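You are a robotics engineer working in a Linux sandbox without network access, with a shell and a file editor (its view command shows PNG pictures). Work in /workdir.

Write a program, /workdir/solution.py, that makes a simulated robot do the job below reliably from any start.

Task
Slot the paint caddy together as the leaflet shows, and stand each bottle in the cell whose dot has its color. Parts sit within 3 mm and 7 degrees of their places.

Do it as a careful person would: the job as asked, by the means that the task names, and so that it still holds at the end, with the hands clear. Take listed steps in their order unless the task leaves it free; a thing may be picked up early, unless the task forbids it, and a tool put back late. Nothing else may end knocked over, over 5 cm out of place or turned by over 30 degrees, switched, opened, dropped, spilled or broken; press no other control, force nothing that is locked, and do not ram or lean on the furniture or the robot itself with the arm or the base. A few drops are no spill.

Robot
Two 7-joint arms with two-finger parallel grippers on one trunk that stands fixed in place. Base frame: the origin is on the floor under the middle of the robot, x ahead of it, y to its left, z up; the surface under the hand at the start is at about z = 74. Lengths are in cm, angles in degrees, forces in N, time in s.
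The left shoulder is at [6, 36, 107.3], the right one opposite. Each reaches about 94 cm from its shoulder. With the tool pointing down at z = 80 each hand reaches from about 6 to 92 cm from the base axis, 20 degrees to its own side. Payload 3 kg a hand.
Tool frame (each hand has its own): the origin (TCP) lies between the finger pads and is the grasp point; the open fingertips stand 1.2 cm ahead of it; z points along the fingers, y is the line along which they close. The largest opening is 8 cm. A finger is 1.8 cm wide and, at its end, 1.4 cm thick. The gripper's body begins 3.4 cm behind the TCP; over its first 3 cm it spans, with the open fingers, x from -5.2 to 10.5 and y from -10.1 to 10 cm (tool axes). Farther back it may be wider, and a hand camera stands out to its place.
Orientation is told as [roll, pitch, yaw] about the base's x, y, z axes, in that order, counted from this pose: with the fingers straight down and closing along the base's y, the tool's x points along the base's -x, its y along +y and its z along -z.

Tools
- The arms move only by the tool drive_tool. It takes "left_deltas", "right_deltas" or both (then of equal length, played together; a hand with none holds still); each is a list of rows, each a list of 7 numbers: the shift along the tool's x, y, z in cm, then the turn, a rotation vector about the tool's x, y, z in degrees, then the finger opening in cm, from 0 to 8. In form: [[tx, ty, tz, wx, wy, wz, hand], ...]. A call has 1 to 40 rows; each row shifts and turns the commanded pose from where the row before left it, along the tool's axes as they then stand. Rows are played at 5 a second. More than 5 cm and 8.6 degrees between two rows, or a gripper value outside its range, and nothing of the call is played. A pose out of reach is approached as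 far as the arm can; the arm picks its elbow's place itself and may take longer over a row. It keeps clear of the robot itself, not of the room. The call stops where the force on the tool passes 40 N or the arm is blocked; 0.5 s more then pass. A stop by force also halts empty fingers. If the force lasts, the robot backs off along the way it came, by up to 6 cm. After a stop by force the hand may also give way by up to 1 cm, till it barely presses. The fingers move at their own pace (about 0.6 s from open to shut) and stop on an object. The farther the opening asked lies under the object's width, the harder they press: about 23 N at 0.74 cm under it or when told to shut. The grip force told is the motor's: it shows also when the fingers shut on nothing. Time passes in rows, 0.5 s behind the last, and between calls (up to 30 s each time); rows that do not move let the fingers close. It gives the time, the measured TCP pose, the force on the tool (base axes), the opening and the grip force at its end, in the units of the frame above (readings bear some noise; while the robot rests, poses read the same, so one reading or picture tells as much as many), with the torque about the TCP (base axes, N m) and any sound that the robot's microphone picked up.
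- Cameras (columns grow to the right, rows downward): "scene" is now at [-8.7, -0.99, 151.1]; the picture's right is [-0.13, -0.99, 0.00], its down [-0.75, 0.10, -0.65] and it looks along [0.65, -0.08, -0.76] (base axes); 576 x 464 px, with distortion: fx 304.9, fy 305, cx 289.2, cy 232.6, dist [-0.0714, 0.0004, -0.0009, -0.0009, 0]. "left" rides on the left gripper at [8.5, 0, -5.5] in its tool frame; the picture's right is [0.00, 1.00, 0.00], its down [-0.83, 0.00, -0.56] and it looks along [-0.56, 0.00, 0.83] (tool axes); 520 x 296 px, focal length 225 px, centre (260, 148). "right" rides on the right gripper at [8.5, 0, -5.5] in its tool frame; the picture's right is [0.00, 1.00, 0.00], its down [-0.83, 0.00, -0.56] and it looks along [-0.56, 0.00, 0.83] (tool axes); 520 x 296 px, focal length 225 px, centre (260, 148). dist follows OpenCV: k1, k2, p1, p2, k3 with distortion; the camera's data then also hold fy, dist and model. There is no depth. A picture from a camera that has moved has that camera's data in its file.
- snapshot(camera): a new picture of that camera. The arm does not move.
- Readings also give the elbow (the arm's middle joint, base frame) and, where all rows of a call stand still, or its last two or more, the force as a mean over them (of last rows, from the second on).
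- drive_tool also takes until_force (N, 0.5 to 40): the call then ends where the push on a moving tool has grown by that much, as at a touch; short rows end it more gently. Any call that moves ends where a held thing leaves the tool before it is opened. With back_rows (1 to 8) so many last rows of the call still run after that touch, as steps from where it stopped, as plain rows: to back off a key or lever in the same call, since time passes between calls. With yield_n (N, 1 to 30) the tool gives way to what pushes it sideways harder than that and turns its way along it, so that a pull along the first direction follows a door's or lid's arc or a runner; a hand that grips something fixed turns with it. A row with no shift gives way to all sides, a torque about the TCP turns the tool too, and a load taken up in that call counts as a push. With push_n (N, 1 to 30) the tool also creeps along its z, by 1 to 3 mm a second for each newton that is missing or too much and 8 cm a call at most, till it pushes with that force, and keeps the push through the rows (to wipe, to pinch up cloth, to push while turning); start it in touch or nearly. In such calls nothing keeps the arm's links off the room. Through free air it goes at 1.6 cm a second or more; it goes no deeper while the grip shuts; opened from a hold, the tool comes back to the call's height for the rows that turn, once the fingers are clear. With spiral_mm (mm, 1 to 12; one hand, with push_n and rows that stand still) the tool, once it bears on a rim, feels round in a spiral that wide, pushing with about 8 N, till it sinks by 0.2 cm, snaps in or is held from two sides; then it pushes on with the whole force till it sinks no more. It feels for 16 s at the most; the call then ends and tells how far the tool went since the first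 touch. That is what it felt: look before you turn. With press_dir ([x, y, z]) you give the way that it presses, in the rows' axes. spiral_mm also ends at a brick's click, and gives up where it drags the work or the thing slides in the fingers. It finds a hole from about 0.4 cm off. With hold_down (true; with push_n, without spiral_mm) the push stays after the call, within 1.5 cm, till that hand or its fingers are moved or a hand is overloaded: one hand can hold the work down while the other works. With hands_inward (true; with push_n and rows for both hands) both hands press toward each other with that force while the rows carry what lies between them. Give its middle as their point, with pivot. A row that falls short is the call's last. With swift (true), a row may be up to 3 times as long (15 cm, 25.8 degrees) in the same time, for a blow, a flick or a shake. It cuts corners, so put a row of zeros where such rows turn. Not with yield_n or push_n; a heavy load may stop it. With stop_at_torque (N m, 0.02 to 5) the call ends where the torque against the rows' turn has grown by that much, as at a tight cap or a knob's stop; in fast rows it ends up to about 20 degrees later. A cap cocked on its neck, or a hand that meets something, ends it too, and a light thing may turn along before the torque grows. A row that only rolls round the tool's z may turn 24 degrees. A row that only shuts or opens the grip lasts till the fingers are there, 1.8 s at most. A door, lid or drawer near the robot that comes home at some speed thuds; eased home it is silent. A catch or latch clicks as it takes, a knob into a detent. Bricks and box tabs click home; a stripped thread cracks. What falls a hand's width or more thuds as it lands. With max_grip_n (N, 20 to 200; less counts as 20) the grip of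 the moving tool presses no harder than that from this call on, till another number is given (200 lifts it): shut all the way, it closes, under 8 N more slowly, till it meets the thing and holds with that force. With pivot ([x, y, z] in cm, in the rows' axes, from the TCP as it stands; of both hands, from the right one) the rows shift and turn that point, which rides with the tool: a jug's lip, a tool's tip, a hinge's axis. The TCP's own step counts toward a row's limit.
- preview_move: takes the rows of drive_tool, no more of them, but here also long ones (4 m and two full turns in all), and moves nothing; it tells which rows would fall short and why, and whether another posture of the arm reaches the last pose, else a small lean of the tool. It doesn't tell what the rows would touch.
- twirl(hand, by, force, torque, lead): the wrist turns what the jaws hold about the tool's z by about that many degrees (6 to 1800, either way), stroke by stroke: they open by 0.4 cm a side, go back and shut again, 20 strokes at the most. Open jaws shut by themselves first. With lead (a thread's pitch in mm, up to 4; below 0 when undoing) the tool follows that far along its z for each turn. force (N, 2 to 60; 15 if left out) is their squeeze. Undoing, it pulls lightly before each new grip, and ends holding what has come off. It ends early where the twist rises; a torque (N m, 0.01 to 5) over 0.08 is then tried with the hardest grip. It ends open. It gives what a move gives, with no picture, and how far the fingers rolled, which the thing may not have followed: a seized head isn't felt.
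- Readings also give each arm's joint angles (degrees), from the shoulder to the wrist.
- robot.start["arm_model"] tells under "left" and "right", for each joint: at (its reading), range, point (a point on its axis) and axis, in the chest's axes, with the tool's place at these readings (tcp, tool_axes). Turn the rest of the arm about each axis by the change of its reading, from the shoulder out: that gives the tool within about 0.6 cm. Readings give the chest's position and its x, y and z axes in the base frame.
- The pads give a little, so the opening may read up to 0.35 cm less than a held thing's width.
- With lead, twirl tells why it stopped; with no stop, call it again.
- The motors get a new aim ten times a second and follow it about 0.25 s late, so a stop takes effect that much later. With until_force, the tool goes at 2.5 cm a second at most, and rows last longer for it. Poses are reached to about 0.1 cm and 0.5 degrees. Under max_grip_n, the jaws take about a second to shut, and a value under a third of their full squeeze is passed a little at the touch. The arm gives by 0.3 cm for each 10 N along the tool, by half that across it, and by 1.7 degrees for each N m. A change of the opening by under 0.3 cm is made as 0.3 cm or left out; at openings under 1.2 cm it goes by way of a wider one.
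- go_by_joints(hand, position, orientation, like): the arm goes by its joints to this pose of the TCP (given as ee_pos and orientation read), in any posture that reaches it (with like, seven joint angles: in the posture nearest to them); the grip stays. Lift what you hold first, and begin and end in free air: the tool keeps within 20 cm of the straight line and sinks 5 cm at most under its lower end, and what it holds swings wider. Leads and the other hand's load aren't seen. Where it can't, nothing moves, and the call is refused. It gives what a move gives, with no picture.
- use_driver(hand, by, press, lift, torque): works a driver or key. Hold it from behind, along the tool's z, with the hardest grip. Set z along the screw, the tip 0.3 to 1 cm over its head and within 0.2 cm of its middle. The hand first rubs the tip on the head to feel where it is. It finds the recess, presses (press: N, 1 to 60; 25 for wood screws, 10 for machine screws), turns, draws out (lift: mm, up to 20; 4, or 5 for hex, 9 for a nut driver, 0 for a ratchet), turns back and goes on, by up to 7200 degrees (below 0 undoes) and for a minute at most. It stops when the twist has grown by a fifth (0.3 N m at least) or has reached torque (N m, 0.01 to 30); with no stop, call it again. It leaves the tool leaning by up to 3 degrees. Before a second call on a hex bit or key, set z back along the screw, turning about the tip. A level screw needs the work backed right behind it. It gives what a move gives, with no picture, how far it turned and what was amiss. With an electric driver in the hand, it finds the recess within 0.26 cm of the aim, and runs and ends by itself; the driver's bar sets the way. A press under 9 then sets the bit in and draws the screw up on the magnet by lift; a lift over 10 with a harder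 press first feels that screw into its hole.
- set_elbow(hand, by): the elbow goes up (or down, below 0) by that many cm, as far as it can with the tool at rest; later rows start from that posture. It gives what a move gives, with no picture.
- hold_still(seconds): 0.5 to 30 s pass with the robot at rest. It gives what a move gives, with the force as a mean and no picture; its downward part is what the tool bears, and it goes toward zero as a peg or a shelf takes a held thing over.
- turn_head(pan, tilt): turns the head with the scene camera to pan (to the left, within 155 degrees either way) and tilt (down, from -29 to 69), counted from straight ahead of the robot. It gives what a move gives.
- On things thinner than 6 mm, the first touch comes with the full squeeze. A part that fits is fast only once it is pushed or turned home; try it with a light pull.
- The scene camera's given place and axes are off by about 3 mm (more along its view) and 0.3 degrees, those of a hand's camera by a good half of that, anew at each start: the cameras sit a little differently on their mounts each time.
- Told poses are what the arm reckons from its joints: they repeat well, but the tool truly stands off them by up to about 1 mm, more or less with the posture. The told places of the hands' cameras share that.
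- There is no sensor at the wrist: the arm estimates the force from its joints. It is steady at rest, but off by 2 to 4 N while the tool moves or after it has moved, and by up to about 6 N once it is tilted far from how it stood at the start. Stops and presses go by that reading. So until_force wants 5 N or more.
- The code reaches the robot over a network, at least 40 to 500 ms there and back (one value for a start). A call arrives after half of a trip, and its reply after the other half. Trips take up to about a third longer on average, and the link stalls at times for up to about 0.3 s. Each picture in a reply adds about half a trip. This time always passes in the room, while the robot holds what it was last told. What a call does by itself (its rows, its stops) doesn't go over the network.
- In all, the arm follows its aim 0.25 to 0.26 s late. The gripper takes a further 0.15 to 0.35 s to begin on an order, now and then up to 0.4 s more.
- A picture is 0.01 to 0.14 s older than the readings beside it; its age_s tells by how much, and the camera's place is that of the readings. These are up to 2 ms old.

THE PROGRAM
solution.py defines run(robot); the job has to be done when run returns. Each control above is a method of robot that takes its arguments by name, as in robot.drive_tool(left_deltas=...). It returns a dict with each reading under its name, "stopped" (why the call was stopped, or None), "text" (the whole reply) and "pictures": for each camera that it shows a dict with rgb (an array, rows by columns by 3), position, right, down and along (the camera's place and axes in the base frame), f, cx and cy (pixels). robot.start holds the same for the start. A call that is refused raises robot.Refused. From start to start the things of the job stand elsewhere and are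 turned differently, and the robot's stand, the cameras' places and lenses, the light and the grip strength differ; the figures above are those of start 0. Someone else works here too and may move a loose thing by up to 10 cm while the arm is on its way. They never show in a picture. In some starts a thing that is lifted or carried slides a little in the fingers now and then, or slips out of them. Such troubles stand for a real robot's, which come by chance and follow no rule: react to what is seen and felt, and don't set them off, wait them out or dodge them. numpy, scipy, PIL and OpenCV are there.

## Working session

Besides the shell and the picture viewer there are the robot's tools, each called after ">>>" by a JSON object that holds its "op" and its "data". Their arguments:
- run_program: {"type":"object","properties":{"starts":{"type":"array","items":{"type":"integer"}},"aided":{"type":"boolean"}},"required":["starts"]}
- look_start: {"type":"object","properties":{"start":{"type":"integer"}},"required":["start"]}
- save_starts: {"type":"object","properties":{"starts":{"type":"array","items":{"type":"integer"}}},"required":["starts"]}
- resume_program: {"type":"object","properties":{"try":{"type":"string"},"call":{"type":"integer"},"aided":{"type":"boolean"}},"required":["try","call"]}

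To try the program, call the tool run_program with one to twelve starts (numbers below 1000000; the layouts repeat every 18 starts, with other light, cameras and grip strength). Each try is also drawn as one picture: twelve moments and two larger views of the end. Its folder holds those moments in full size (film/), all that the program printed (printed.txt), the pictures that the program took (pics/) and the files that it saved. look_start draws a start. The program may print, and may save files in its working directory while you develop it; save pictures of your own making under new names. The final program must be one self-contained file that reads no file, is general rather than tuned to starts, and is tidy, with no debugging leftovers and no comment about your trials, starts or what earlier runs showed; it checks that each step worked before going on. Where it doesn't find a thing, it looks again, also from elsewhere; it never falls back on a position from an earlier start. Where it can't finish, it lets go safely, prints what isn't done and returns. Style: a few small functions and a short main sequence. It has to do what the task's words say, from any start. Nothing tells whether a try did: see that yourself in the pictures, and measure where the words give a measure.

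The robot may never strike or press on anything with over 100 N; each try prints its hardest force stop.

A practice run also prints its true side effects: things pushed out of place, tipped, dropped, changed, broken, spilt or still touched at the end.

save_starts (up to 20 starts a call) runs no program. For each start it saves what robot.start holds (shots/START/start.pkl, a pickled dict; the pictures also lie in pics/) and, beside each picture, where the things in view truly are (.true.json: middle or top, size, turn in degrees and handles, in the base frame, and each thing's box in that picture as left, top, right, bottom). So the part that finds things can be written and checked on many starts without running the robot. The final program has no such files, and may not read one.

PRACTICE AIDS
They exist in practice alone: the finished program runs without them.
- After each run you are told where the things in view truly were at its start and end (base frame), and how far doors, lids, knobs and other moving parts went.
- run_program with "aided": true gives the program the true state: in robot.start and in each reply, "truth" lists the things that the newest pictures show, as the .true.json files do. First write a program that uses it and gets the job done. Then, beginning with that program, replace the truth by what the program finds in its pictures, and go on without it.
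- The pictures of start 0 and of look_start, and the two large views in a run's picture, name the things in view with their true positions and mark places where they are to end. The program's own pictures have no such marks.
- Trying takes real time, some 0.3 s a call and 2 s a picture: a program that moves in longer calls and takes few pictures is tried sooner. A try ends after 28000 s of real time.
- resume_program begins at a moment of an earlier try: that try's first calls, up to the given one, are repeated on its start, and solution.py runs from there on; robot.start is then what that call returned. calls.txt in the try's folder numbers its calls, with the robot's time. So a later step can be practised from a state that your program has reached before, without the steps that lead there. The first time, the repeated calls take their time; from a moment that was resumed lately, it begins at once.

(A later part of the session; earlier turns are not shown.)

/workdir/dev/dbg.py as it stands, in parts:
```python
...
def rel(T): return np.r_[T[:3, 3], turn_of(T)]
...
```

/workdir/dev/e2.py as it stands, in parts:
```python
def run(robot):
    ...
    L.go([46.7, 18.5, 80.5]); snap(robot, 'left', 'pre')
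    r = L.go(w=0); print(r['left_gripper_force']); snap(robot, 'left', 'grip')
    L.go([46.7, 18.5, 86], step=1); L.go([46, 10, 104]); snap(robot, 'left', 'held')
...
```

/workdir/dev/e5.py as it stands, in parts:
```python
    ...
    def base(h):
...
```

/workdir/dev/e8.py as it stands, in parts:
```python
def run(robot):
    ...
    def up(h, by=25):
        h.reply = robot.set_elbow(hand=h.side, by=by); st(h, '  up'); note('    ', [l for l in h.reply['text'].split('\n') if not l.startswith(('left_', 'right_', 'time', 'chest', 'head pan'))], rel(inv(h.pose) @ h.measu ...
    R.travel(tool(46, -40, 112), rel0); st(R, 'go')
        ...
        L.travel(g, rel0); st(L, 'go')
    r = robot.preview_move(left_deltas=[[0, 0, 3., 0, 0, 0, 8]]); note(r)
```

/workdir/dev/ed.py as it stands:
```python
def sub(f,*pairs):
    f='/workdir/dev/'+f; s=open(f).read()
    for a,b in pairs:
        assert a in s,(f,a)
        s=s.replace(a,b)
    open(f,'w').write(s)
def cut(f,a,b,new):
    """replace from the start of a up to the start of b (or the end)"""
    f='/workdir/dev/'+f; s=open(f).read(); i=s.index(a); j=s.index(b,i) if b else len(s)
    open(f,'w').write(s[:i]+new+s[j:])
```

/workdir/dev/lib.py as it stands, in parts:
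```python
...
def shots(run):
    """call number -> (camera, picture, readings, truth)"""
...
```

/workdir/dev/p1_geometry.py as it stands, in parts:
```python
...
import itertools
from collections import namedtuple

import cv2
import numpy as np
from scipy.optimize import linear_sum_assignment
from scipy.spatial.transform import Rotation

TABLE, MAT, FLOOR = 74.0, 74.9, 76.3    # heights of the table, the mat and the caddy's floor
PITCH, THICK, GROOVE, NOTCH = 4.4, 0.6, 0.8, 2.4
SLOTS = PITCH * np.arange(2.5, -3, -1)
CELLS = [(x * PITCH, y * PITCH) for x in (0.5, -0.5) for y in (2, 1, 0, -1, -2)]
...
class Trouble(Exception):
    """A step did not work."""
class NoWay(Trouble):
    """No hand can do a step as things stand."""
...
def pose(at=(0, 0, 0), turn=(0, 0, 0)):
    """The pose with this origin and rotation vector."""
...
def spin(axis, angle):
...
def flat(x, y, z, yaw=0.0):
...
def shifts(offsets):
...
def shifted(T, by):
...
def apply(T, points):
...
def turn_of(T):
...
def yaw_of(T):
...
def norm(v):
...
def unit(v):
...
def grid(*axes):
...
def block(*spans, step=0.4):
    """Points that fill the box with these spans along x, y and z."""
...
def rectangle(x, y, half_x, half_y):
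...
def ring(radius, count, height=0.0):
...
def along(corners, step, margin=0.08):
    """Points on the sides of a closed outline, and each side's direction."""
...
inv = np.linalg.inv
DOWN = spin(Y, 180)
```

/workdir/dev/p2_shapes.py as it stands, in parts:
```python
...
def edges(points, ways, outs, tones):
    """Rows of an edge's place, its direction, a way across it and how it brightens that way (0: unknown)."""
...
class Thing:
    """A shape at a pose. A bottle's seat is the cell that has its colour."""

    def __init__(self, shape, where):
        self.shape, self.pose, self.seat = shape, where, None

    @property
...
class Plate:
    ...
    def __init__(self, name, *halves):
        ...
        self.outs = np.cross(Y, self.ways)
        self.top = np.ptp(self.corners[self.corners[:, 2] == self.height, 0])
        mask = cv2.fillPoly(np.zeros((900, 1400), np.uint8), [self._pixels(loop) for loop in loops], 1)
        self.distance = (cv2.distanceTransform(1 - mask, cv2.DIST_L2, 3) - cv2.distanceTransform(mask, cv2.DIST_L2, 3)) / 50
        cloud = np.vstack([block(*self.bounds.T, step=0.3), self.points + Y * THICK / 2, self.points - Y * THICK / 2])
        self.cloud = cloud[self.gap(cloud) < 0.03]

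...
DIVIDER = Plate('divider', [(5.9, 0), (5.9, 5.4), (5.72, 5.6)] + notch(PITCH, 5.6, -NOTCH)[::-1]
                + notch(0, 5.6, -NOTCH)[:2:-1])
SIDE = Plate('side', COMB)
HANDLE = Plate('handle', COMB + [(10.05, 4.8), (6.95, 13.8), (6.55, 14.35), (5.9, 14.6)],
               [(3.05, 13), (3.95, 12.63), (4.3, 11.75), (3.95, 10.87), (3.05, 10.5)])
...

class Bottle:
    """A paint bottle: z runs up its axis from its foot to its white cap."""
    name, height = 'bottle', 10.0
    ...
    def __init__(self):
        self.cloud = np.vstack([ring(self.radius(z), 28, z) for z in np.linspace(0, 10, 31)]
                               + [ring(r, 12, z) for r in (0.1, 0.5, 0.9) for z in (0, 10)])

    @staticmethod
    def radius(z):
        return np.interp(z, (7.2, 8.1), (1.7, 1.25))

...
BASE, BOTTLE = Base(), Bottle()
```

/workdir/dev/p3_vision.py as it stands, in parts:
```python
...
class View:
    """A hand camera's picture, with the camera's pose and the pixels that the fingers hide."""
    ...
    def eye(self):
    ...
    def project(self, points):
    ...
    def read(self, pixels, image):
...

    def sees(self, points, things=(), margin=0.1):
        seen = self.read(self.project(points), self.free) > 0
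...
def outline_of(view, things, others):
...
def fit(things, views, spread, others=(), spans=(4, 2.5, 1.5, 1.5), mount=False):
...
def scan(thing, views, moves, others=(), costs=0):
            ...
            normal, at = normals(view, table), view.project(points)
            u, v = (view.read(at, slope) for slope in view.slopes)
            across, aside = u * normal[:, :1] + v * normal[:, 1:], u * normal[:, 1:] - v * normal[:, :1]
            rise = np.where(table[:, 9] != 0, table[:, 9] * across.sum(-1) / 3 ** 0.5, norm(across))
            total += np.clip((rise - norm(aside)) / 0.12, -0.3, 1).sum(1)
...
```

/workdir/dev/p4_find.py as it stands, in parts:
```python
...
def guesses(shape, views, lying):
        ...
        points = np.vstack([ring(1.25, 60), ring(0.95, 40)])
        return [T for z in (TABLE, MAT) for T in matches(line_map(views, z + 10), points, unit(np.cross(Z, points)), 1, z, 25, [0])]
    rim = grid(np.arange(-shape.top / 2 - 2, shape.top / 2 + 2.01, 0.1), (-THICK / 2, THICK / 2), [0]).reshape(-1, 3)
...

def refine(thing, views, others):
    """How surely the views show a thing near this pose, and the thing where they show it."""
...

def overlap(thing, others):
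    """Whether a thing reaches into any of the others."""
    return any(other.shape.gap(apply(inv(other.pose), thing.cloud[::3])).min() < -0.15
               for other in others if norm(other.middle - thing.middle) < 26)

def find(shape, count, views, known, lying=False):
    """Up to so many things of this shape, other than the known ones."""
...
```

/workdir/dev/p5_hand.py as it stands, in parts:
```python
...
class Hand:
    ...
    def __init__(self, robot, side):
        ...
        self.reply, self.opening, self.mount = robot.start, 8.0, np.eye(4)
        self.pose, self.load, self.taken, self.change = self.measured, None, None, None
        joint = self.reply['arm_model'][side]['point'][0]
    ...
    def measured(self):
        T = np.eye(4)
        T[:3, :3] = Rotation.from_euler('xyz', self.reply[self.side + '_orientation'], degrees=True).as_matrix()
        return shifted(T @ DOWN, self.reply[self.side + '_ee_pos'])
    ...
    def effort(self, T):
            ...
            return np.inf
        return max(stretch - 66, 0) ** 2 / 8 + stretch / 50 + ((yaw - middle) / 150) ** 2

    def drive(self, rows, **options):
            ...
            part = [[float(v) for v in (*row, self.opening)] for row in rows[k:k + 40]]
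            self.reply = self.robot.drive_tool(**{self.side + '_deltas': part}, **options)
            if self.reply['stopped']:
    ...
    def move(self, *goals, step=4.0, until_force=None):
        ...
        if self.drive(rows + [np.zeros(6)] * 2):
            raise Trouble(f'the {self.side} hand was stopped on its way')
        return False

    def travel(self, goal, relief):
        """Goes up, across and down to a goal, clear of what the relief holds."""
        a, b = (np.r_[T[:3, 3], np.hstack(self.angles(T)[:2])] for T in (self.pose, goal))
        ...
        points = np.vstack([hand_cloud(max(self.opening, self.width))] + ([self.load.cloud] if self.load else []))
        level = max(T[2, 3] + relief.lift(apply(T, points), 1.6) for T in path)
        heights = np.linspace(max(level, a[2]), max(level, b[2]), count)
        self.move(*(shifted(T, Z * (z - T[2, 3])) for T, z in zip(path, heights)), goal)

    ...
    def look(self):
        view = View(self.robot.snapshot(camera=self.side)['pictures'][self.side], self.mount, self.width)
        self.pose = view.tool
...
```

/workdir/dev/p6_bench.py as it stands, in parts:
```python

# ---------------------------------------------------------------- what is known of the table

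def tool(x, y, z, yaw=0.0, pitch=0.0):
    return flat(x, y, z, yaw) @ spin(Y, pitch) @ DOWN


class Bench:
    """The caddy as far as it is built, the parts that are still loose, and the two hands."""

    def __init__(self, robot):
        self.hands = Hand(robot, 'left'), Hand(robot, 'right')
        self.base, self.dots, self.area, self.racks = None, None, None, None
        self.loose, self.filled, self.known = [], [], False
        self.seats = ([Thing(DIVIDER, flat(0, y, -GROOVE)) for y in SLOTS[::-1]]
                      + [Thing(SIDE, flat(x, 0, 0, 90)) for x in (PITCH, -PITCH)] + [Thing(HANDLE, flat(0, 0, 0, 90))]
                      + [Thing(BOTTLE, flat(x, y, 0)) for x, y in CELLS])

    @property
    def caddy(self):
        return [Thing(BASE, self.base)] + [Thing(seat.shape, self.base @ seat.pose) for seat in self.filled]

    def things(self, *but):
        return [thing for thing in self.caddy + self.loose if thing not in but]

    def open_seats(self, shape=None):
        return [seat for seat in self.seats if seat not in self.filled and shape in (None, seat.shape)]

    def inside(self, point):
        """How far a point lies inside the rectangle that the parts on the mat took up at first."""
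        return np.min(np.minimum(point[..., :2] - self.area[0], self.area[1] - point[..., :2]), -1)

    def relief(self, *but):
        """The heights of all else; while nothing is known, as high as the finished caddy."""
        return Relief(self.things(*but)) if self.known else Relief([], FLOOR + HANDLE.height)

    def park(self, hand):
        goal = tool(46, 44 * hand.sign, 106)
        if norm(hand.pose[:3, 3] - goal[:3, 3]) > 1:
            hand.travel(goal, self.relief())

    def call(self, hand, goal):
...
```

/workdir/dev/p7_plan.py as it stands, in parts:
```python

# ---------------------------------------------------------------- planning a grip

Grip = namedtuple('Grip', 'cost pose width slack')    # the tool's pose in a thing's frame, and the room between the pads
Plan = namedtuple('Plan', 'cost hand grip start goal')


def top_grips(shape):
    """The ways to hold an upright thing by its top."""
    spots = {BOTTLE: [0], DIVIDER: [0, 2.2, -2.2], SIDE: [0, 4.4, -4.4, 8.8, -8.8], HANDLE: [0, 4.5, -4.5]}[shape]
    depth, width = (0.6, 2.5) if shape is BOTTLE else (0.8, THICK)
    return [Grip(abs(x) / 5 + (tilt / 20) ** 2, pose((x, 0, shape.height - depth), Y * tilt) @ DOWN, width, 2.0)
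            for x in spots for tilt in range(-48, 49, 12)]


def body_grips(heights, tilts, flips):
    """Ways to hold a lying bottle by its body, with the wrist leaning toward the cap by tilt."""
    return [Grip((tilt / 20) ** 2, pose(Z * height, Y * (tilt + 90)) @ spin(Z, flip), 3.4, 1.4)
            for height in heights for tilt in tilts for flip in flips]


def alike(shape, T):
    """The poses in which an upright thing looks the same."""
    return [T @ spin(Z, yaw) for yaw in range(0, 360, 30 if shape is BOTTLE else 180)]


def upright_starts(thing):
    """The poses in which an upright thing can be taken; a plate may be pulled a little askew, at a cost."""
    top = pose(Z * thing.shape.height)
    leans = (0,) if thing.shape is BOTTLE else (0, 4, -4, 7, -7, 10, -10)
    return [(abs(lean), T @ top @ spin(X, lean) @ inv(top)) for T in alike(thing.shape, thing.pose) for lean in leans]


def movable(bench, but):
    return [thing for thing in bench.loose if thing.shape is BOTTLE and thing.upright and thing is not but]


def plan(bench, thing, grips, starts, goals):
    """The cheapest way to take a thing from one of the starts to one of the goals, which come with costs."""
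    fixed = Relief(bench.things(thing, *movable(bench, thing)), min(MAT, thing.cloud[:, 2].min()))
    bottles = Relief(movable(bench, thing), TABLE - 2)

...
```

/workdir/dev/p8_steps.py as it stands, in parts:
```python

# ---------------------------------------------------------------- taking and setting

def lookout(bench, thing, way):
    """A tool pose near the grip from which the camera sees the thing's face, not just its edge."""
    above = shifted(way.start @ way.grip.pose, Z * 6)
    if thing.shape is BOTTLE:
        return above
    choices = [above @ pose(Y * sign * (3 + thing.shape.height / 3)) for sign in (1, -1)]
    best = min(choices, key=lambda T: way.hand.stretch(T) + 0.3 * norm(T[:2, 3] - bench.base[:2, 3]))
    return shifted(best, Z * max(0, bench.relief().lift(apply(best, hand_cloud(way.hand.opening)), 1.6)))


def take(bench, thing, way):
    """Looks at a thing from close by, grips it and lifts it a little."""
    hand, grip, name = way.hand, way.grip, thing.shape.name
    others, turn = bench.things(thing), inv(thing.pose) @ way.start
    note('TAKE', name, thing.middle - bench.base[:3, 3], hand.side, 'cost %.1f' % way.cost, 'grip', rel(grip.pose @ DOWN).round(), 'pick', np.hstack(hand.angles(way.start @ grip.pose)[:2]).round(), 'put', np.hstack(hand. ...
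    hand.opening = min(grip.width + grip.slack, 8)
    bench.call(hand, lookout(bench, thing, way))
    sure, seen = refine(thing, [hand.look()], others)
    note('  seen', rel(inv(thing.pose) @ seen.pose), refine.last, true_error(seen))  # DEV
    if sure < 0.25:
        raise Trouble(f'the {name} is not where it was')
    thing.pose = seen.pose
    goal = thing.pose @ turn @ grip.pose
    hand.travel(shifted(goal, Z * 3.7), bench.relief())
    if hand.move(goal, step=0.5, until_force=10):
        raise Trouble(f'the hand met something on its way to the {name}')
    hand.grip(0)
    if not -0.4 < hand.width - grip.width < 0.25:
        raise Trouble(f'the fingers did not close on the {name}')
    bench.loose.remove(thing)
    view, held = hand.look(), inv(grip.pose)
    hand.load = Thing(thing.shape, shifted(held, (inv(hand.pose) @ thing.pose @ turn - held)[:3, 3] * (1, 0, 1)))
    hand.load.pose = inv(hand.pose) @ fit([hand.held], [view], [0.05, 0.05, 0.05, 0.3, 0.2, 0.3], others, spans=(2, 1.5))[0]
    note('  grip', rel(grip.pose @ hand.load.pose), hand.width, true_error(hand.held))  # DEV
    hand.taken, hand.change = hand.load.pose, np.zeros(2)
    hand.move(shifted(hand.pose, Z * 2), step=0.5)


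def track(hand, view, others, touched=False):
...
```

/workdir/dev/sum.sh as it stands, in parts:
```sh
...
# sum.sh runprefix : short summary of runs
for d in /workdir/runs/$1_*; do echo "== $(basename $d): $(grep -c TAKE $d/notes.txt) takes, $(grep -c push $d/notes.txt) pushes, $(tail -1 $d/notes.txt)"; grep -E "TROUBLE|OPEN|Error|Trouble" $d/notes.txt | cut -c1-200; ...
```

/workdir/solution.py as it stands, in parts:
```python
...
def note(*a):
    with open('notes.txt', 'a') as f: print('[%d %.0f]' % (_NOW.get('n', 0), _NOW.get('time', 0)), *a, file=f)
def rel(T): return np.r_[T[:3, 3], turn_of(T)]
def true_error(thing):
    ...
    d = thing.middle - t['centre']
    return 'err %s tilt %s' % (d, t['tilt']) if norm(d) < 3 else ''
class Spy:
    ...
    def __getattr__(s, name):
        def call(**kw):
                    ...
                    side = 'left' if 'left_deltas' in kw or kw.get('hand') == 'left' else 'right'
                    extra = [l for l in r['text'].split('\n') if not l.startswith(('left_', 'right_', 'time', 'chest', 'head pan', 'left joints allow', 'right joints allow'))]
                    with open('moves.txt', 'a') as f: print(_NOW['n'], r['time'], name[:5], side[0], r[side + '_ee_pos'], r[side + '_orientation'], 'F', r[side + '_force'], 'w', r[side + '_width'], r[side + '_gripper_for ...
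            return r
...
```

View /workdir/v/a.png

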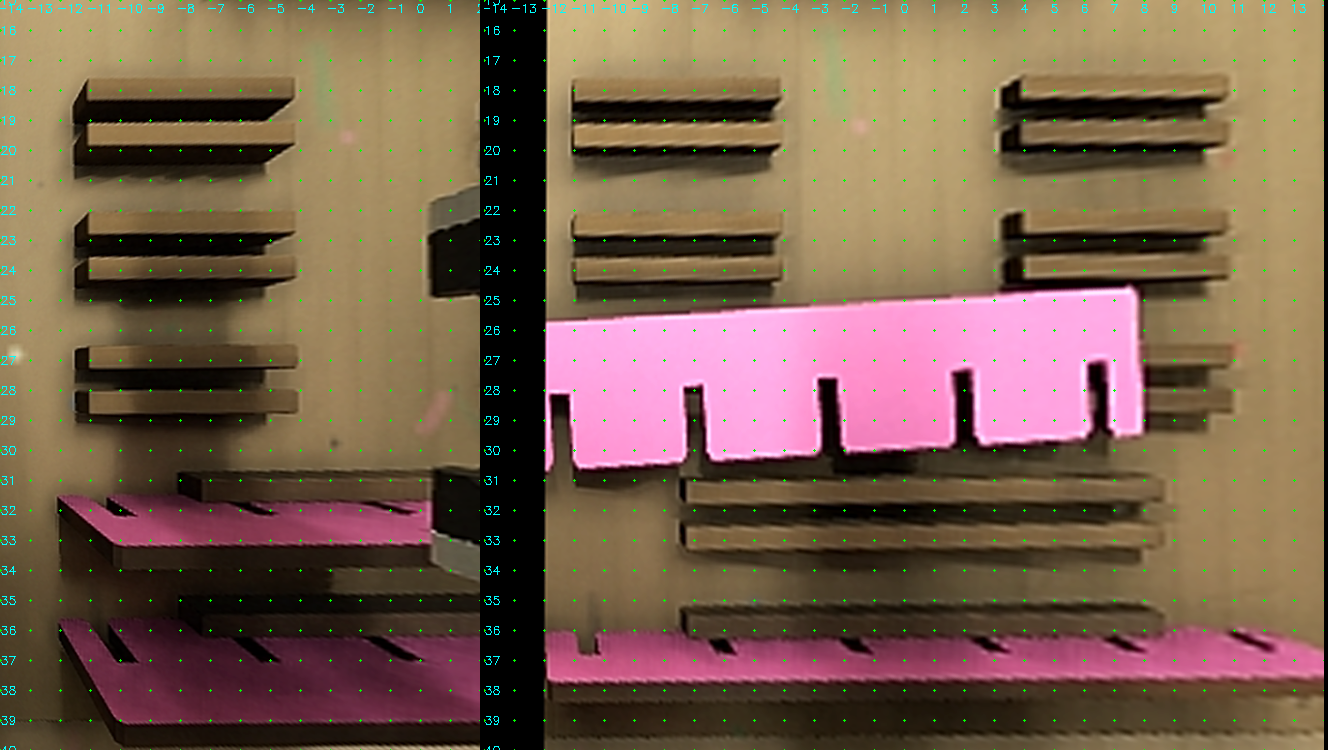

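```bash
cd /workdir
python3 - <<'E'
import sys; sys.path.insert(0,'dev')
from ed import *
sub('p2_shapes.py',
("""        self.top = np.ptp(self.corners[self.corners[:, 2] == self.height, 0])
""","""        self.top = np.ptp(self.corners[self.corners[:, 2] == self.height, 0])
        self.figure = self.points[::3] + Y * THICK / 2, self.ways[::3]
        ends = np.stack([self.corners, np.roll(self.corners, -1, 0)], 1) + Y * THICK / 2
        self.rims = ends[norm(ends[:, 1] - ends[:, 0]) > self.length / 3]
"""),
("""class Bottle:
""","""class Rack:
    \"\"\"Two rails on the mat, between which a plate stands until it is needed.\"\"\"
    name, height = 'rack', 1.45

    def __init__(self, plate):
        self.plate, half = plate, min(0.3 * plate.length, 7.5) + 0.3
        self.bounds = np.array([(-half, -1.2, 0), (half, 1.2, self.height)])
        self.cloud = block((-half, half), (-1.2, 1.2), (self.height,) * 2, step=0.3)
        sides = [along(rectangle(0, y, half, 0.4) + Z * z, 0.3) for y in (-0.76, 0.76) for z in (0, self.height)]
        self.table = np.vstack([edges(points, ways, np.cross(ways, Z), 0) for points, ways in sides])

    def gap(self, points):
        box = np.maximum(self.bounds[0] - points, points - self.bounds[1]).max(-1)
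        return np.maximum(box, 0.55 - np.abs(points[..., 1]))

    def outline(self, eye):
        return self.table


class Bottle:
"""),
("""                               + [ring(r, 12, z) for r in (0.1, 0.5, 0.9) for z in (0, 10)])
""","""                               + [ring(r, 12, z) for r in (0.1, 0.5, 0.9) for z in (0, 10)])
        half = [(1.7, 0), (1.7, 7.2), (1.25, 8.1), (1.25, 10)]
        self.figure = along(np.array([(x, 0, z) for x, z in half + [(-x, z) for x, z in half[::-1]]]), 0.5)
        self.rims = np.array([[(1.7, 0, a), (1.7, 0, b)] for a, b in ((0, 7.2), (1.7, 4.35))])
"""))
open('dev/p4_find.py','a').write('''

# ---------------------------------------------------------------- finding things that have fallen

def frames(at, ways, ups):
    """Poses at these places whose z runs along the ways and whose y is as near to the ups as it can be."""
    at, z, ups = np.broadcast_arrays(at, unit(ways), ups)
    x = unit(np.cross(ups, z))
    poses = shifts(at)
    poses[:, :3, :3] = np.stack([x, np.cross(z, x), z], -1)
    return poses


class Sketch:
    """The straight edges in a view that the known things do not explain."""

    def __init__(self, view, known):
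        explained = np.zeros_like(view.free)
        for pixel in view.project(outline_of(view, known, ())[:, :3]):
            cv2.circle(explained, pixel.round().astype(int), 2, 1, -1)
        shade = np.clip(90 * np.log(view.rgb.mean(-1) / 25 + 1), 0, 255).astype(np.uint8)
        ends = cv2.createLineSegmentDetector(quant=1.0).detect(shade)[0].reshape(-1, 2, 2)
        ends = ends[view.read(np.linspace(ends[:, 0], ends[:, 1], 9, axis=1), view.free > explained).mean(1) > 0.3]
        lengths, self.image = norm(ends[:, 1] - ends[:, 0]), np.zeros((*shade.shape, 2), np.float32)
        for a, b in ends[np.argsort(lengths)]:
            doubled = complex(*unit(b - a)) ** 2
            cv2.line(self.image, a.round().astype(int), b.round().astype(int), (doubled.real, doubled.imag), 2)
        self.view, self.image = view, cv2.GaussianBlur(self.image, (0, 0), 1) * view.free[..., None]
        pixels = (ends[lengths > 12] - view.centre) / view.f
        self.rays = np.dstack([pixels, np.ones(pixels.shape[:2])]) @ view.pose[:3, :3].T
        self.planes = unit(np.cross(self.rays[:, 0], self.rays[:, 1]))

    def agreement(self, points, ways):
        """For each row of points on edges, the share that lies on the sketch and runs the same way."""
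        at = self.view.project(points)
        (u, v), drawn = np.moveaxis(unit(self.view.project(points + 0.1 * ways) - at), -1, 0), self.view.read(at, self.image)
        return np.mean(np.maximum(drawn[..., 0] * (u * u - v * v) + drawn[..., 1] * 2 * u * v, 0) ** 2, -1)


def crossings(a, b):
    """The ends in space of each edge of sketch a, for each edge of sketch b that can be the same one."""
    i, j = np.nonzero(np.abs(a.planes @ b.planes.T - 0.2) < 0.79)
    ends = [p.view.eye + p.rays[m] * ((q.planes[n] @ (q.view.eye - p.view.eye))[:, None]
                                      / np.einsum('ikc,ic->ik', p.rays[m], q.planes[n]))[..., None]
            for p, m, q, n in ((a, i, b, j), (b, j, a, i))]
    lengths, heights = norm(ends[0][:, 1] - ends[0][:, 0]), ends[0][..., 2]
    return ends[0][(np.abs(lengths - 14) < 12) & (norm(ends[0] - ends[1]).sum(1) < lengths)
                   & (heights.min(1) > TABLE - 0.2) & (heights.max(1) < FLOOR + HANDLE.height + 1)]


def lines_in(sketches, where, count=200):
    """The edges in space that the sketches show best, among those whose middles pass the test where."""
    ends = np.vstack([crossings(a, b) for a, b in itertools.permutations(sketches, 2)])
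    ends = ends[where(ends.mean(1))][:30000]
    points, ways = np.linspace(ends[:, 0], ends[:, 1], 10, axis=1), ends[:, 1:] - ends[:, :1]
    support = (sum(sketch.agreement(points, unit(ways)) for sketch in sketches) - 1) * norm(ways[:, 0]) ** 0.5
    ends, lines = ends[np.argsort(-support)], []
    while len(ends) and len(lines) < count:
        lines.append(ends[0])
        ends = ends[norm(ends - ends[0]).max(1) > 0.8]
    return lines


def poses_on(line, shape):
    """The poses in which one of a shape's long edges lies on a line and shares an end with it."""
    rolls = np.array([spin(Z, roll) for roll in range(0, 360, 12 if shape is BOTTLE else 4)])
    rims = shape.rims[norm(shape.rims[:, 1] - shape.rims[:, 0]) > norm(line[1] - line[0]) - 1]
    rims = np.vstack([rims, rims[:, ::-1]])
    lines = np.array([line, line[::-1]])
    starts, corners = frames(lines[:, 0], lines[:, 1] - lines[:, 0], Z + 0.01 * X), frames(rims[:, 0], rims[:, 1] - rims[:, 0], Y)
    poses = (starts[:, None, None] @ rolls[:, None] @ inv(corners)).reshape(-1, 4, 4)
    lowest = np.min(poses[:, 2, :3] @ shape.figure[0].T, 1) + poses[:, 2, 3]
    return poses[(lowest > TABLE - 0.3) & (poses[:, 2, 1] > -0.4)]


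def settle(thing, views, others):
    """How surely the views show a thing near this pose, however it is turned, and the thing where they show it."""
    T, share = fit([thing], views, [0.4, 0.4, 0.4, 4, 4, 4 * (thing.shape is not BOTTLE)], others, spans=(4, 3, 2, 1.5, 1.5))
    if thing.shape is BOTTLE:
        T = frames(T[None, :3, 3], T[:3, 2], np.cross(Z + 0.01 * X, T[:3, 2]))[0]
    score, thing = scan(Thing(thing.shape, T), views, np.eye(4)[None], others)
    refine.last = '%.2f %.2f' % (score, share)  # DEV
    return min(score, share), thing


def strays(shape, sketches, lines, known, count=10):
    """Guesses, the surest first, where a thing of this shape lies or leans."""
    rough = []
    for poses in filter(len, (poses_on(line, shape) for line in lines)):
        scores = 0
        for sketch in sketches:
            turned = frames(poses[:, :3, 3], poses[:, :3, 2], sketch.view.eye - poses[:, :3, 3]) if shape is BOTTLE else poses
            points, ways = (column @ turned[:, :3, :3].transpose(0, 2, 1) for column in shape.figure)
            scores += sketch.agreement(points + turned[:, None, :3, 3], ways)
        rough += [(scores[k], Thing(shape, poses[k])) for k in np.argsort(-scores)[:2]]
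    tried = []
    for _, thing in sorted(rough, key=lambda result: -result[0]):
        if len(tried) < count and all(np.abs(thing.pose - other.pose)[:3, 2:].max() > 0.6 for other in tried) and not overlap(thing, known, 0.28):
            tried.append(thing)
    strays.rough = sorted([r[0] for r in rough])[::-1][:10]  # DEV
    found = [settle(thing, [sketch.view for sketch in sketches], known) for thing in tried]
    return sorted((result for result in found if not overlap(result[1], known)), key=lambda result: -result[0])
''')
sub('p4_find.py',("def overlap(thing, others):","def overlap(thing, others, depth=0.15):"),(".min() < -0.15",".min() < -depth"),("view.free > explained","np.uint8(view.free > explained)"))
E
cat > dev/t_stray.py <<'E'
import sys; sys.path.insert(0,'dev')
from lib import *
S=shots('013_start23')
M={'right':pose((0.08,0.16,-0.11),(-0.13,0.11,0)),'left':pose((-0.03,-0.07,-0.13),(0.14,-0.16,-0.11))}
views=[View(S[n][1],M[S[n][0]],8) for n in (224,226,228,230,233,235,237,239,241)]
B=flat(59.46,0.08,FLOOR,-0.33)
known=[Thing(BASE,B)]+[Thing(DIVIDER,B@flat(0,y,-GROOVE)) for y in SLOTS]
known+=find(HANDLE,1,views,known); known+=find(BOTTLE,9,views,known)
known+=[Thing(Rack(DIVIDER),flat(59.46+x,y,MAT)) for x in (-7.7,7.3) for y in (18.5,23,27.5)]+[Thing(Rack(SIDE),flat(59.96,y,MAT)) for y in (32,36.5)]
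t=time.time(); sk=[Sketch(v,known) for v in views]; print('sketch',time.time()-t,[len(s.rays) for s in sk])
t=time.time(); L=lines_in(sk,lambda p:(np.abs(p[:,0]-B[0,3]-3)<23)&(np.abs(p[:,1]-B[1,3]+3)<52)); print('lines',time.time()-t,len(L))
for shape in (SIDE,BOTTLE,DIVIDER,HANDLE):
    t=time.time(); R=strays(shape,sk,L,known); print(shape.name,time.time()-t,np.array(strays.rough))
    for s,th in R[:6]: print('  %.2f'%s,th.middle-B[:3,3],th.pose[:3,2],th.pose[:3,1])
print([(t['name'],t['centre'],t['tilt']) for t in S[228][3] if 'side' in t['name']])
E
python3 dev/t_stray.py
```

```text
find handle False 1 of 1 [0.54 0.21 0.21]
find bottle False 9 of 9 [0.73 0.71 0.71 0.68 0.66 0.65 0.65 0.65 0.65 0.64 0.64]
sketch 0.35951685905456543 [189, 130, 122, 175, 124, 125, 123, 116, 125]
lines 0.34699344635009766 200
side 3.817241668701172 [2.55 2.39 2.37 2.36 2.34 2.3  2.29 2.29 2.27 2.25]
  0.36 [20.42 31.64 -1.81] [ 0.72  0.17 -0.67] [0.66 0.14 0.74]
  0.36 [20.54 30.58 -1.68] [ 0.73  0.16 -0.67] [0.65 0.14 0.75]
  0.35 [20.65 29.44 -1.53] [ 0.74  0.17 -0.65] [0.64 0.14 0.76]
  0.33 [21.88 23.95 -1.58] [ 0.74  0.15 -0.65] [0.64 0.14 0.76]
  0.31 [20.24 20.79  0.19] [ 0.79  0.16 -0.6 ] [0.58 0.13 0.8 ]
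  0.31 [19.97 22.26  0.11] [ 0.77  0.19 -0.61] [0.59 0.13 0.79]
bottle 1.4264638423919678 [1.97 1.95 1.93 1.91 1.77 1.75 1.75 1.74 1.73 1.71]
  0.36 [25.81 13.31 -0.46] [-0.15  0.99 -0.05] [-0.99 -0.15  0.01]
  0.33 [23.63 26.53 -1.32] [-0.2   0.98 -0.01] [-0.98 -0.2   0.01]
  0.27 [24.35 12.43  0.7 ] [ 0.19 -0.98 -0.03] [ 0.98  0.19 -0.01]
  0.27 [24.43 13.19  0.53] [ 0.24 -0.97 -0.07] [ 0.97  0.25 -0.01]
  0.26 [23.83 24.77 -1.12] [-0.16  0.99 -0.05] [-0.99 -0.16  0.01]
  0.26 [27.47 14.12 -1.93] [-0.14  0.98 -0.12] [-0.99 -0.14  0.01]
divider 2.7116737365722656 [2.51 2.51 2.42 2.41 2.37 2.37 2.35 2.34 2.33 2.32]
  0.36 [17.7  31.55  0.39] [-0.77 -0.18  0.61] [0.6  0.12 0.79]
  0.33 [ 9.77 -3.66  1.87] [ 0.62  0.22 -0.75] [0.77 0.01 0.64]
  0.32 [10.53 -5.48  1.07] [ 0.59 -0.04 -0.8 ] [0.8  0.01 0.59]
  0.29 [18.24 28.6   0.49] [-0.77 -0.2   0.6 ] [0.59 0.12 0.8 ]
  0.29 [18.37 27.96  0.47] [-0.78 -0.16  0.6 ] [0.59 0.12 0.8 ]
  0.28 [11.21 -5.19  0.44] [-0.58 -0.08  0.81] [0.81 0.02 0.59]
handle 4.840537071228027 [1.56 1.53 1.47 1.44 1.41 1.41 1.4  1.4  1.4  1.39]
  0.32 [17.02 24.18  2.03] [ 0.79  0.16 -0.59] [0.58 0.12 0.81]
  0.30 [17.02 24.38  1.98] [ 0.79  0.13 -0.59] [0.58 0.12 0.81]
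  0.30 [13.33 26.17  4.29] [ 0.6  -0.74 -0.31] [0.58 0.13 0.81]
  0.26 [13.96 27.81  4.79] [ 0.46 -0.85 -0.25] [0.66 0.14 0.74]
  0.25 [14.04 24.68  3.98] [ 0.61 -0.73 -0.32] [0.58 0.13 0.81]
  0.24 [13.63 25.34  4.16] [ 0.6  -0.73 -0.32] [0.58 0.12 0.8 ]
[('long caddy side', [54.3, 27.6, 76.6], 90), ('long caddy side', [59.6, 36.5, 77.3], 0)]
```

```bash
cd /workdir && python3 - <<'E'
import sys; sys.path.insert(0,'dev')
from ed import *
cut('p4_find.py','class Sketch:','    def agreement','''class Sketch:
    """The straight edges in a view, but for those of known things and those in an earlier view from the same place."""

    def __init__(self, view, known, earlier=None):
        explained = np.zeros_like(view.free)
        for pixel in view.project(outline_of(view, known, ())[:, :3]):
            cv2.circle(explained, pixel.round().astype(int), 2, 1, -1)
        shade = np.clip(90 * np.log(view.rgb.mean(-1) / 25 + 1), 0, 255).astype(np.uint8)
        ends = cv2.createLineSegmentDetector(quant=1.0).detect(shade)[0].reshape(-1, 2, 2)
        pixels, normal = np.linspace(ends[:, 0], ends[:, 1], 9, axis=1), unit(ends[:, 1:] - ends[:, :1])[..., ::-1] * (1, -1)
        fresh = view.read(pixels, np.uint8(view.free > explained)) > 0
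        if earlier:
            now = view.rise(pixels, normal)
            changes = [norm(earlier.rise(pixels + step * normal, normal) - now) for step in (-1, -0.5, 0, 0.5, 1)]
            fresh &= np.min(changes, 0) > 0.4 * norm(now)
        ends = ends[fresh.mean(1) > 0.4]
        lengths, self.image = norm(ends[:, 1] - ends[:, 0]), np.zeros((*shade.shape, 2), np.float32)
        for a, b in ends[np.argsort(lengths)]:
            doubled = complex(*unit(b - a)) ** 2
            cv2.line(self.image, a.round().astype(int), b.round().astype(int), (doubled.real, doubled.imag), 2)
        self.view, self.image = view, cv2.GaussianBlur(self.image, (0, 0), 1) * view.free[..., None]
        pixels = (ends[lengths > 12] - view.centre) / view.f
        self.rays = np.dstack([pixels, np.ones(pixels.shape[:2])]) @ view.pose[:3, :3].T
        self.planes = unit(np.cross(self.rays[:, 0], self.rays[:, 1]))

''')
sub('p3_vision.py',("""    def sees(self""","""    def rise(self, pixels, ways):
        \"\"\"How fast each colour brightens at the pixels along the ways.\"\"\"
        return sum(self.read(pixels, slope) * ways[..., k, None] for k, slope in enumerate(self.slopes))

    def sees(self"""),
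("""            u, v = (view.read(at, slope) for slope in view.slopes)
            across, aside = u * normal[:, :1] + v * normal[:, 1:], u * normal[:, 1:] - v * normal[:, :1]
""","""            across, aside = view.rise(at, normal), view.rise(at, normal[:, ::-1] * (1, -1))
"""))
sub('t_stray.py',("B=flat(","old=[View(S[n][1],M[S[n][0]],8) for n in (20,22,24,26,29,31,33,35,37)]\nprint([rel(inv(a.pose)@b.pose).round(2) for a,b in zip(old,views)][:3])\nB=flat("),("Sketch(v,known) for v in views","Sketch(v,known,o) for v,o in zip(views,old)"),
("t=time.time(); L=","mont([np.clip(s.view.rgb*0.6+norm(s.image)[...,None]*(0,200,0),0,255).astype(np.uint8) for s in sk[:6]],3)\nt=time.time(); L="))
E
python3 dev/t_stray.py
```

```text
[array([ 0.07,  0.08,  0.03,  0.08,  0.1 , -0.26]), array([-0.02,  0.09, -0.03, -0.02, -0.04,  0.28]), array([-0.04, -0.06,  0.16, -0.2 , -0.  , -0.15])]
find handle False 1 of 1 [0.54 0.21 0.21]
find bottle False 9 of 9 [0.73 0.71 0.71 0.68 0.66 0.65 0.65 0.65 0.65 0.64 0.64]
sketch 0.35964179039001465 [44, 33, 31, 59, 55, 38, 47, 15, 15]
lines 0.03706502914428711 200
side 3.9111013412475586 [1.72 1.7  1.66 1.66 1.58 1.57 1.54 1.52 1.27 1.23]
  0.68 [-5.17 27.63  0.38] [-0.06 -1.   -0.02] [-0.01 -0.02  1.  ]
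  0.64 [-5.13 27.64  0.42] [-0.06 -1.   -0.01] [-0.   -0.01  1.  ]
  0.32 [-6.88 27.71  0.38] [0.06 1.   0.03] [-0.01 -0.02  1.  ]
  0.28 [-6.84 24.36  1.26] [ 0.04 -0.61  0.79] [0.05 0.79 0.61]
  0.19 [-8.83 24.42  2.94] [ 0.03  0.31 -0.95] [0.06 0.95 0.31]
  0.17 [-8.89 23.74  2.32] [ 0.04  0.6  -0.8 ] [0.04 0.8  0.6 ]
bottle 1.974792242050171 [0.99 0.97 0.91 0.88 0.88 0.86 0.84 0.84 0.82 0.81]
  0.25 [-2.39 20.78  8.22] [ 1.   -0.08  0.03] [ 0.08  1.   -0.  ]
  0.23 [-7.25 25.    3.75] [-1.    0.04  0.03] [-0.04 -1.    0.  ]
  0.22 [ 0.54 20.64  8.14] [ 1.   -0.09  0.03] [ 0.09  1.   -0.  ]
  0.20 [-3.1  20.83  8.21] [ 1.   -0.08  0.03] [ 0.08  1.   -0.  ]
  0.20 [-9.03 25.16  3.69] [-1.    0.07  0.  ] [-0.07 -1.    0.  ]
  0.17 [-10.96  25.29   3.68] [-1.    0.06 -0.01] [-0.06 -1.    0.  ]
divider 4.9115400314331055 [1.34 1.34 1.33 1.23 1.09 1.05 1.03 1.02 1.   0.97]
  0.25 [ 27.41 -19.84   2.18] [-0.03 -1.    0.04] [0.65 0.01 0.76]
  0.23 [-2.59 23.12  2.66] [-0.03 -0.61  0.79] [0.05 0.79 0.61]
  0.21 [-1.45 23.54  5.39] [ 1.   -0.05 -0.03] [-0.06 -0.95 -0.3 ]
  0.19 [ 1.9 23.7  3. ] [-0.03 -0.26  0.96] [0.04 0.96 0.27]
  0.19 [ 0.6  23.74  3.29] [-0.01 -0.31  0.95] [0.06 0.95 0.31]
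  0.18 [-3.97 23.52  4.8 ] [-0.89  0.19 -0.42] [0.06 0.95 0.31]
handle 7.87195348739624 [0.83 0.82 0.82 0.82 0.75 0.75 0.75 0.74 0.64 0.64]
  0.26 [-4.11 23.07  8.08] [ 0.02 -0.31  0.95] [-0.06 -0.95 -0.31]
  0.16 [-0.44 29.35  9.43] [ 0.    0.76 -0.65] [0.   0.65 0.76]
  0.16 [-7.61 22.9   9.26] [ 0.14 -0.31  0.94] [-0.06 -0.95 -0.31]
  0.16 [ 0.2  29.36  9.41] [ 0.01  0.76 -0.65] [0.   0.65 0.76]
  0.13 [-0.87 22.4   7.64] [-0.03  0.31 -0.95] [0.06 0.95 0.31]
  0.13 [ 0.48 22.27  7.8 ] [ 0.02  0.31 -0.95] [0.06 0.95 0.31]
[('long caddy side', [54.3, 27.6, 76.6], 90), ('long caddy side', [59.6, 36.5, 77.3], 0)]
```

View /workdir/v/a.png

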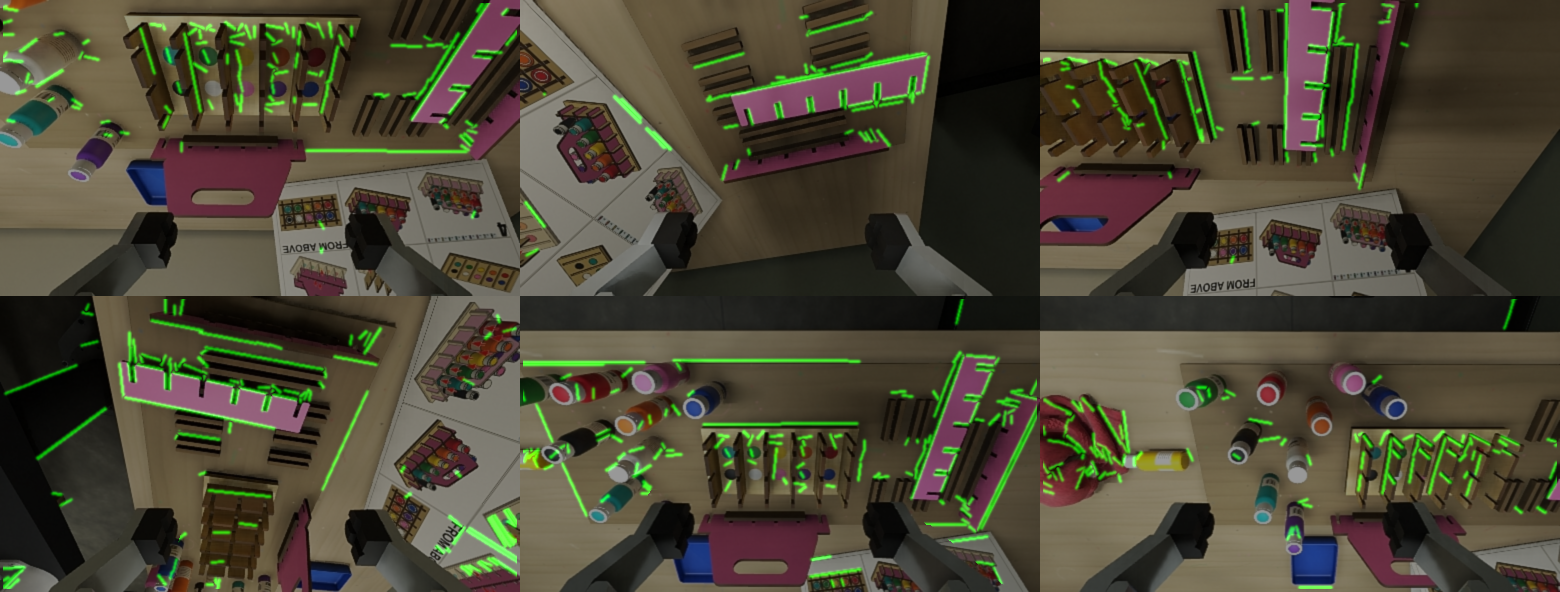

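```bash
cd /workdir && cp -r dev /tmp/dev_bak_c4 && python3 - <<'E'
import sys; sys.path.insert(0,'dev')
from ed import *
sub('p1_geometry.py',("from collections import namedtuple\n","from collections import namedtuple\nfrom contextlib import suppress\n"))
sub('p2_shapes.py',('''    """A shape at a pose. A bottle's seat is the cell that has its colour."""

    def __init__(self, shape, where):
        self.shape, self.pose, self.seat = shape, where, None
''','''    """A shape at a pose. A bottle's seat is the cell that has its colour."""

    def __init__(self, shape, where, fallen=False):
        self.shape, self.pose, self.fallen, self.seat = shape, where, fallen, None
'''))
cut('p4_find.py','def find(shape','# ------','''def candidates(shape, count, views, known, lying=False):
    """Guesses, each with how sure it is, where so many things of this shape stand, or lie on the table."""
    rough = [seek(Thing(shape, T), views, (), 0.9 if shape is BOTTLE else 3) for T in guesses(shape, views, lying)]
    tried = []
    for _, thing in sorted(rough, key=lambda result: -result[0]):
        if len(tried) < count + 14 and all(norm(thing.middle - other.middle) > 0.7 for other in tried) and not overlap(thing, known):
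            tried.append(thing)
    return [refine(thing, views, known) for thing in tried]


''')
sub('p4_find.py',("for z in (TABLE, MAT) for T in matches(line_map(views, z + 10)","for z in (TABLE, MAT, FLOOR) for T in matches(line_map(views, z + 10)"),
("""    score, thing = scan(Thing(thing.shape, T), views, np.eye(4)[None], others)
    refine.last = '%.2f %.2f' % (score, share)  # DEV
    return min(score, share), thing


def overlap""","""    return min(presence(Thing(thing.shape, T), views, others), share), Thing(thing.shape, T)


def overlap"""),
("""    score, thing = scan(Thing(thing.shape, T), views, np.eye(4)[None], others)
    refine.last = '%.2f %.2f' % (score, share)  # DEV
    return min(score, share), thing
""","""    return min(presence(Thing(thing.shape, T), views, others), share), Thing(thing.shape, T, fallen=True)
"""),
("def refine(",'''def presence(thing, views, others):
    """How well the views show a thing just where it is thought to be."""
    return scan(thing, views, shifts(block((-0.1, 0.1), (-0.1, 0.1), (-0.1, 0.1), step=0.1)), others)[0]


def refine('''),
("""    found = [settle(thing, [sketch.view for sketch in sketches], known) for thing in tried]
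    return sorted((result for result in found if not overlap(result[1], known)), key=lambda result: -result[0])
""","""    return [settle(thing, [sketch.view for sketch in sketches], known) for thing in tried]
"""),
('"""Guesses, the surest first, where a thing of this shape lies or leans."""','"""Guesses, each with how sure it is, where a thing of this shape lies or leans."""'))

sub('p5_hand.py',
("self.pose, self.load, self.taken, self.change = self.measured, None, None, None","self.pose, self.load, self.taken, self.change, self.origin = self.measured, None, None, None, None"),
("""        level = max(T[2, 3] + relief.lift(apply(T, points), 1.6) for T in path)
        heights = np.linspace(max(level, a[2]), max(level, b[2]), count)
""","""        needs = maximum_filter1d([T[2, 3] + relief.lift(apply(T, points), 1.6) for T in path], 3 if self.load else 2 * count)
        arch = np.minimum(np.maximum.accumulate(needs), np.maximum.accumulate(needs[::-1])[::-1])
        heights = np.maximum(arch, np.linspace(a[2], b[2], count))
"""),
('"""Goes up, across and down to a goal, clear of what the relief holds."""','"""Goes up, across and down to a goal, clear of what the relief holds; a load is kept as low as it can be."""'),
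("""            raise Trouble(f'the {self.side} hand was stopped on its way')
""","""            raise Trouble(f'the {self.side} hand was stopped on its way')
        if norm(self.measured[:3, 3] - self.pose[:3, 3]) > 1.5:
            self.pose = self.measured
            raise Trouble(f'the {self.side} hand did not get where it should')
"""))
sub('p1_geometry.py',("from scipy.optimize","from scipy.ndimage import maximum_filter1d\nfrom scipy.optimize"))

open('dev/p6_bench.py','w').write('''

# ---------------------------------------------------------------- what is known of the table

def tool(x, y, z, yaw=0.0, pitch=0.0):
    return flat(x, y, z, yaw) @ spin(Y, pitch) @ DOWN


# Where the hands look from: which hand, the tool's place from the base's middle, its height, yaw and pitch.
OVER_TABLE = ((0, -4, 2, 100, 0, -10), (0, 0, 24, 100, 75, 0), (0, -4, 27, 100, 0, 0), (0, 0, 32, 100, -80, 0),
              (1, -12, 0, 104, 0, 10), (1, 2, -4, 100, 90, 0), (1, -12, -22, 104, 0, 10), (1, 4, -24, 104, 0, 0),
              (1, 4, -42, 104, 0, 0), (1, -10, -42, 104, 0, 10))


class Bench:
    """The caddy as far as it is built, the parts that are still loose, and the two hands."""

    def __init__(self, robot):
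        self.hands = Hand(robot, 'left'), Hand(robot, 'right')
        self.base, self.home, self.dots, self.area = None, None, None, None
        self.loose, self.filled, self.racks, self.first_views, self.known = [], [], [], {}, False
        self.seats = ([Thing(DIVIDER, flat(0, y, -GROOVE)) for y in SLOTS[::-1]]
                      + [Thing(SIDE, flat(x, 0, 0, 90)) for x in (PITCH, -PITCH)] + [Thing(HANDLE, flat(0, 0, 0, 90))]
                      + [Thing(BOTTLE, flat(x, y, 0)) for x, y in CELLS])

    def seated(self, seat):
        return Thing(seat.shape, self.base @ seat.pose)

    def caddy(self, *but):
        return [Thing(BASE, self.base)] + [self.seated(seat) for seat in self.filled if seat not in but]

    def things(self, *but):
        return self.caddy(*but) + [thing for thing in self.racks + self.loose if thing not in but]

    def open_seats(self, shape=None):
        return [seat for seat in self.seats if seat not in self.filled and shape in (None, seat.shape)]

    def missing(self, shape=None):
        return len(self.open_seats(shape)) - sum(shape in (None, thing.shape) for thing in self.loose)

    def inside(self, point):
        """How far a point lies inside the rectangle that the parts on the mat took up at first."""
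        return np.min(np.minimum(point[..., :2] - self.area[0], self.area[1] - point[..., :2]), -1)

    def relief(self, *but):
        """The heights of all else; while nothing is known, as high as the finished caddy."""
        return Relief(self.things(*but)) if self.known else Relief([], FLOOR + HANDLE.height)

    def other(self, hand):
        return self.hands[hand is self.hands[0]]

    def park(self, hand):
        goal = tool(46, 44 * hand.sign, 106)
        if norm(hand.pose[:3, 3] - goal[:3, 3]) > 1:
            hand.travel(goal, self.relief())

    def call(self, hand, goal):
        """Brings a hand to a goal, with the other one out of the way."""
        self.park(self.other(hand))
        hand.travel(goal, self.relief())

    def look_from(self, hand, x, y, z, yaw=0.0, pitch=0.0):
        """A view from a place told from where the base was at first, or from as near to it as the arm comes."""
        goal = tool(self.home[0] + x, self.home[1] + y, z, 0, pitch)
        middle = hand.angles(goal)[2]
        goal = tool(*goal[:3, 3], np.clip(yaw, middle - 140, middle + 140), pitch)
        while hand.stretch(goal) > 69:
            goal = shifted(goal, unit(hand.shoulder - goal[:3, 3]) * (1, 1, 0))
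        self.call(hand, goal)
        return hand.look()

    def locate(self):
        """Finds the base from high up, and on it how each camera sits on its hand."""
        for x in (46, 58, 36):
            for hand in self.hands:
                hand.travel(tool(x, 24 * hand.sign, 112), self.relief())
            self.base, share = find_base([hand.look() for hand in self.hands])
            note('base', rel(self.base), share)  # DEV
            if share > 0.5:
                break
        else:
            raise Trouble('the base was not found')
        self.home = self.base[:3, 3]
        for hand in self.hands[::-1]:
            views = [self.look_from(hand, -6, 0, 96, yaw) for yaw in (70 * hand.sign, -80 * hand.sign, 0)]
            level = flat(*self.base[:2, 3], FLOOR, yaw_of(self.base))
            self.base, share = fit([Thing(BASE, level)], views, [1, 1, 0, 0, 0, 3], spans=(6, 4, 2.5, 1.5, 1.5), mount=True)
            if share < 0.5:
                raise Trouble('the base was not seen clearly')
            hand.mount, self.dots = inv(views[0].told) @ views[0].pose, dot_tints(self.base, views)
            note('mount', rel(hand.mount), 'base', rel(self.base), share)  # DEV

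    def survey(self):
        """Looks over the table, checks what is built and finds the other parts; if need be from elsewhere too."""
        self.known, views, earlier = False, [], []
        for shift in (0, 5):
            more = [self.look_from(self.hands[k], x + shift, y - shift, *rest) for k, x, y, *rest in OVER_TABLE]
            views, earlier = views + more, earlier + self.first_views.get(shift, [None] * len(more))
            dump(self, views, earlier)  # DEV
            self.recheck(views)
            self.search(views, earlier)
            self.match_paints(views)
            if self.area is None:
                self.first_views[shift] = more
            if not self.missing():
                break
        self.known = True
        if self.area is None:
            feet = np.vstack([thing.cloud for thing in self.things() if thing.upright and thing.pose[2, 3] > MAT - 0.4])
            self.area = feet[:, :2].min(0), feet[:, :2].max(0)
            self.racks = [Thing(Rack(thing.shape), flat(*thing.pose[:2, 3], MAT, yaw_of(thing.pose)))
                          for thing in self.loose if thing.shape is not BOTTLE]

    def recheck(self, views):
        """Finds the caddy again, and forgets the parts that are no longer where they were."""
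        try:
            self.follow_caddy(views, self.loose)
        except Trouble:
            self.base = find_base(views)[0]
            self.follow_caddy(views, ())
        scores = [presence(self.seated(seat), views, self.things(seat)) for seat in self.seats]
        note('seats', ' '.join('%s%.2f' % ('*' * (seat in self.filled), s) for seat, s in zip(self.seats, scores)))  # DEV
        self.filled = [seat for seat, score in zip(self.seats, scores) if seat in self.filled and score > 0.2]
        seen = [(settle if thing.fallen else refine)(thing, views, self.things(thing)) for thing in self.loose]
        note('loose', ' '.join('%s%.2f' % (t.shape.name[0], s) for s, t in seen))  # DEV
        self.loose = [thing for sure, thing in seen if sure > 0.42]

    def search(self, views, earlier):
        """Finds the missing parts: where they stand, and once the work has begun also where they have fallen."""
        for shape, lying in ((HANDLE, False), (DIVIDER, False), (SIDE, False), (BOTTLE, False), (BOTTLE, True)):
            if self.missing(shape) > 0:
                found = candidates(shape, self.missing(shape), views, self.things(), lying)
                self.accept([(sure, thing) for sure, thing in found
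                             if shape is BOTTLE or abs(thing.middle[0] - self.home[0]) < 17], 0.5 if lying else 0.4)
        if self.missing() and self.racks:
            sketches = [Sketch(view, self.things(), before) for view, before in zip(views, earlier)]
            lines = lines_in(sketches, lambda points: self.inside(points) > -14)
            self.accept([result for shape in (HANDLE, DIVIDER, SIDE, BOTTLE) if self.missing(shape) > 0
                         for result in strays(shape, sketches, lines, self.things())], 0.36)

    def accept(self, found, least):
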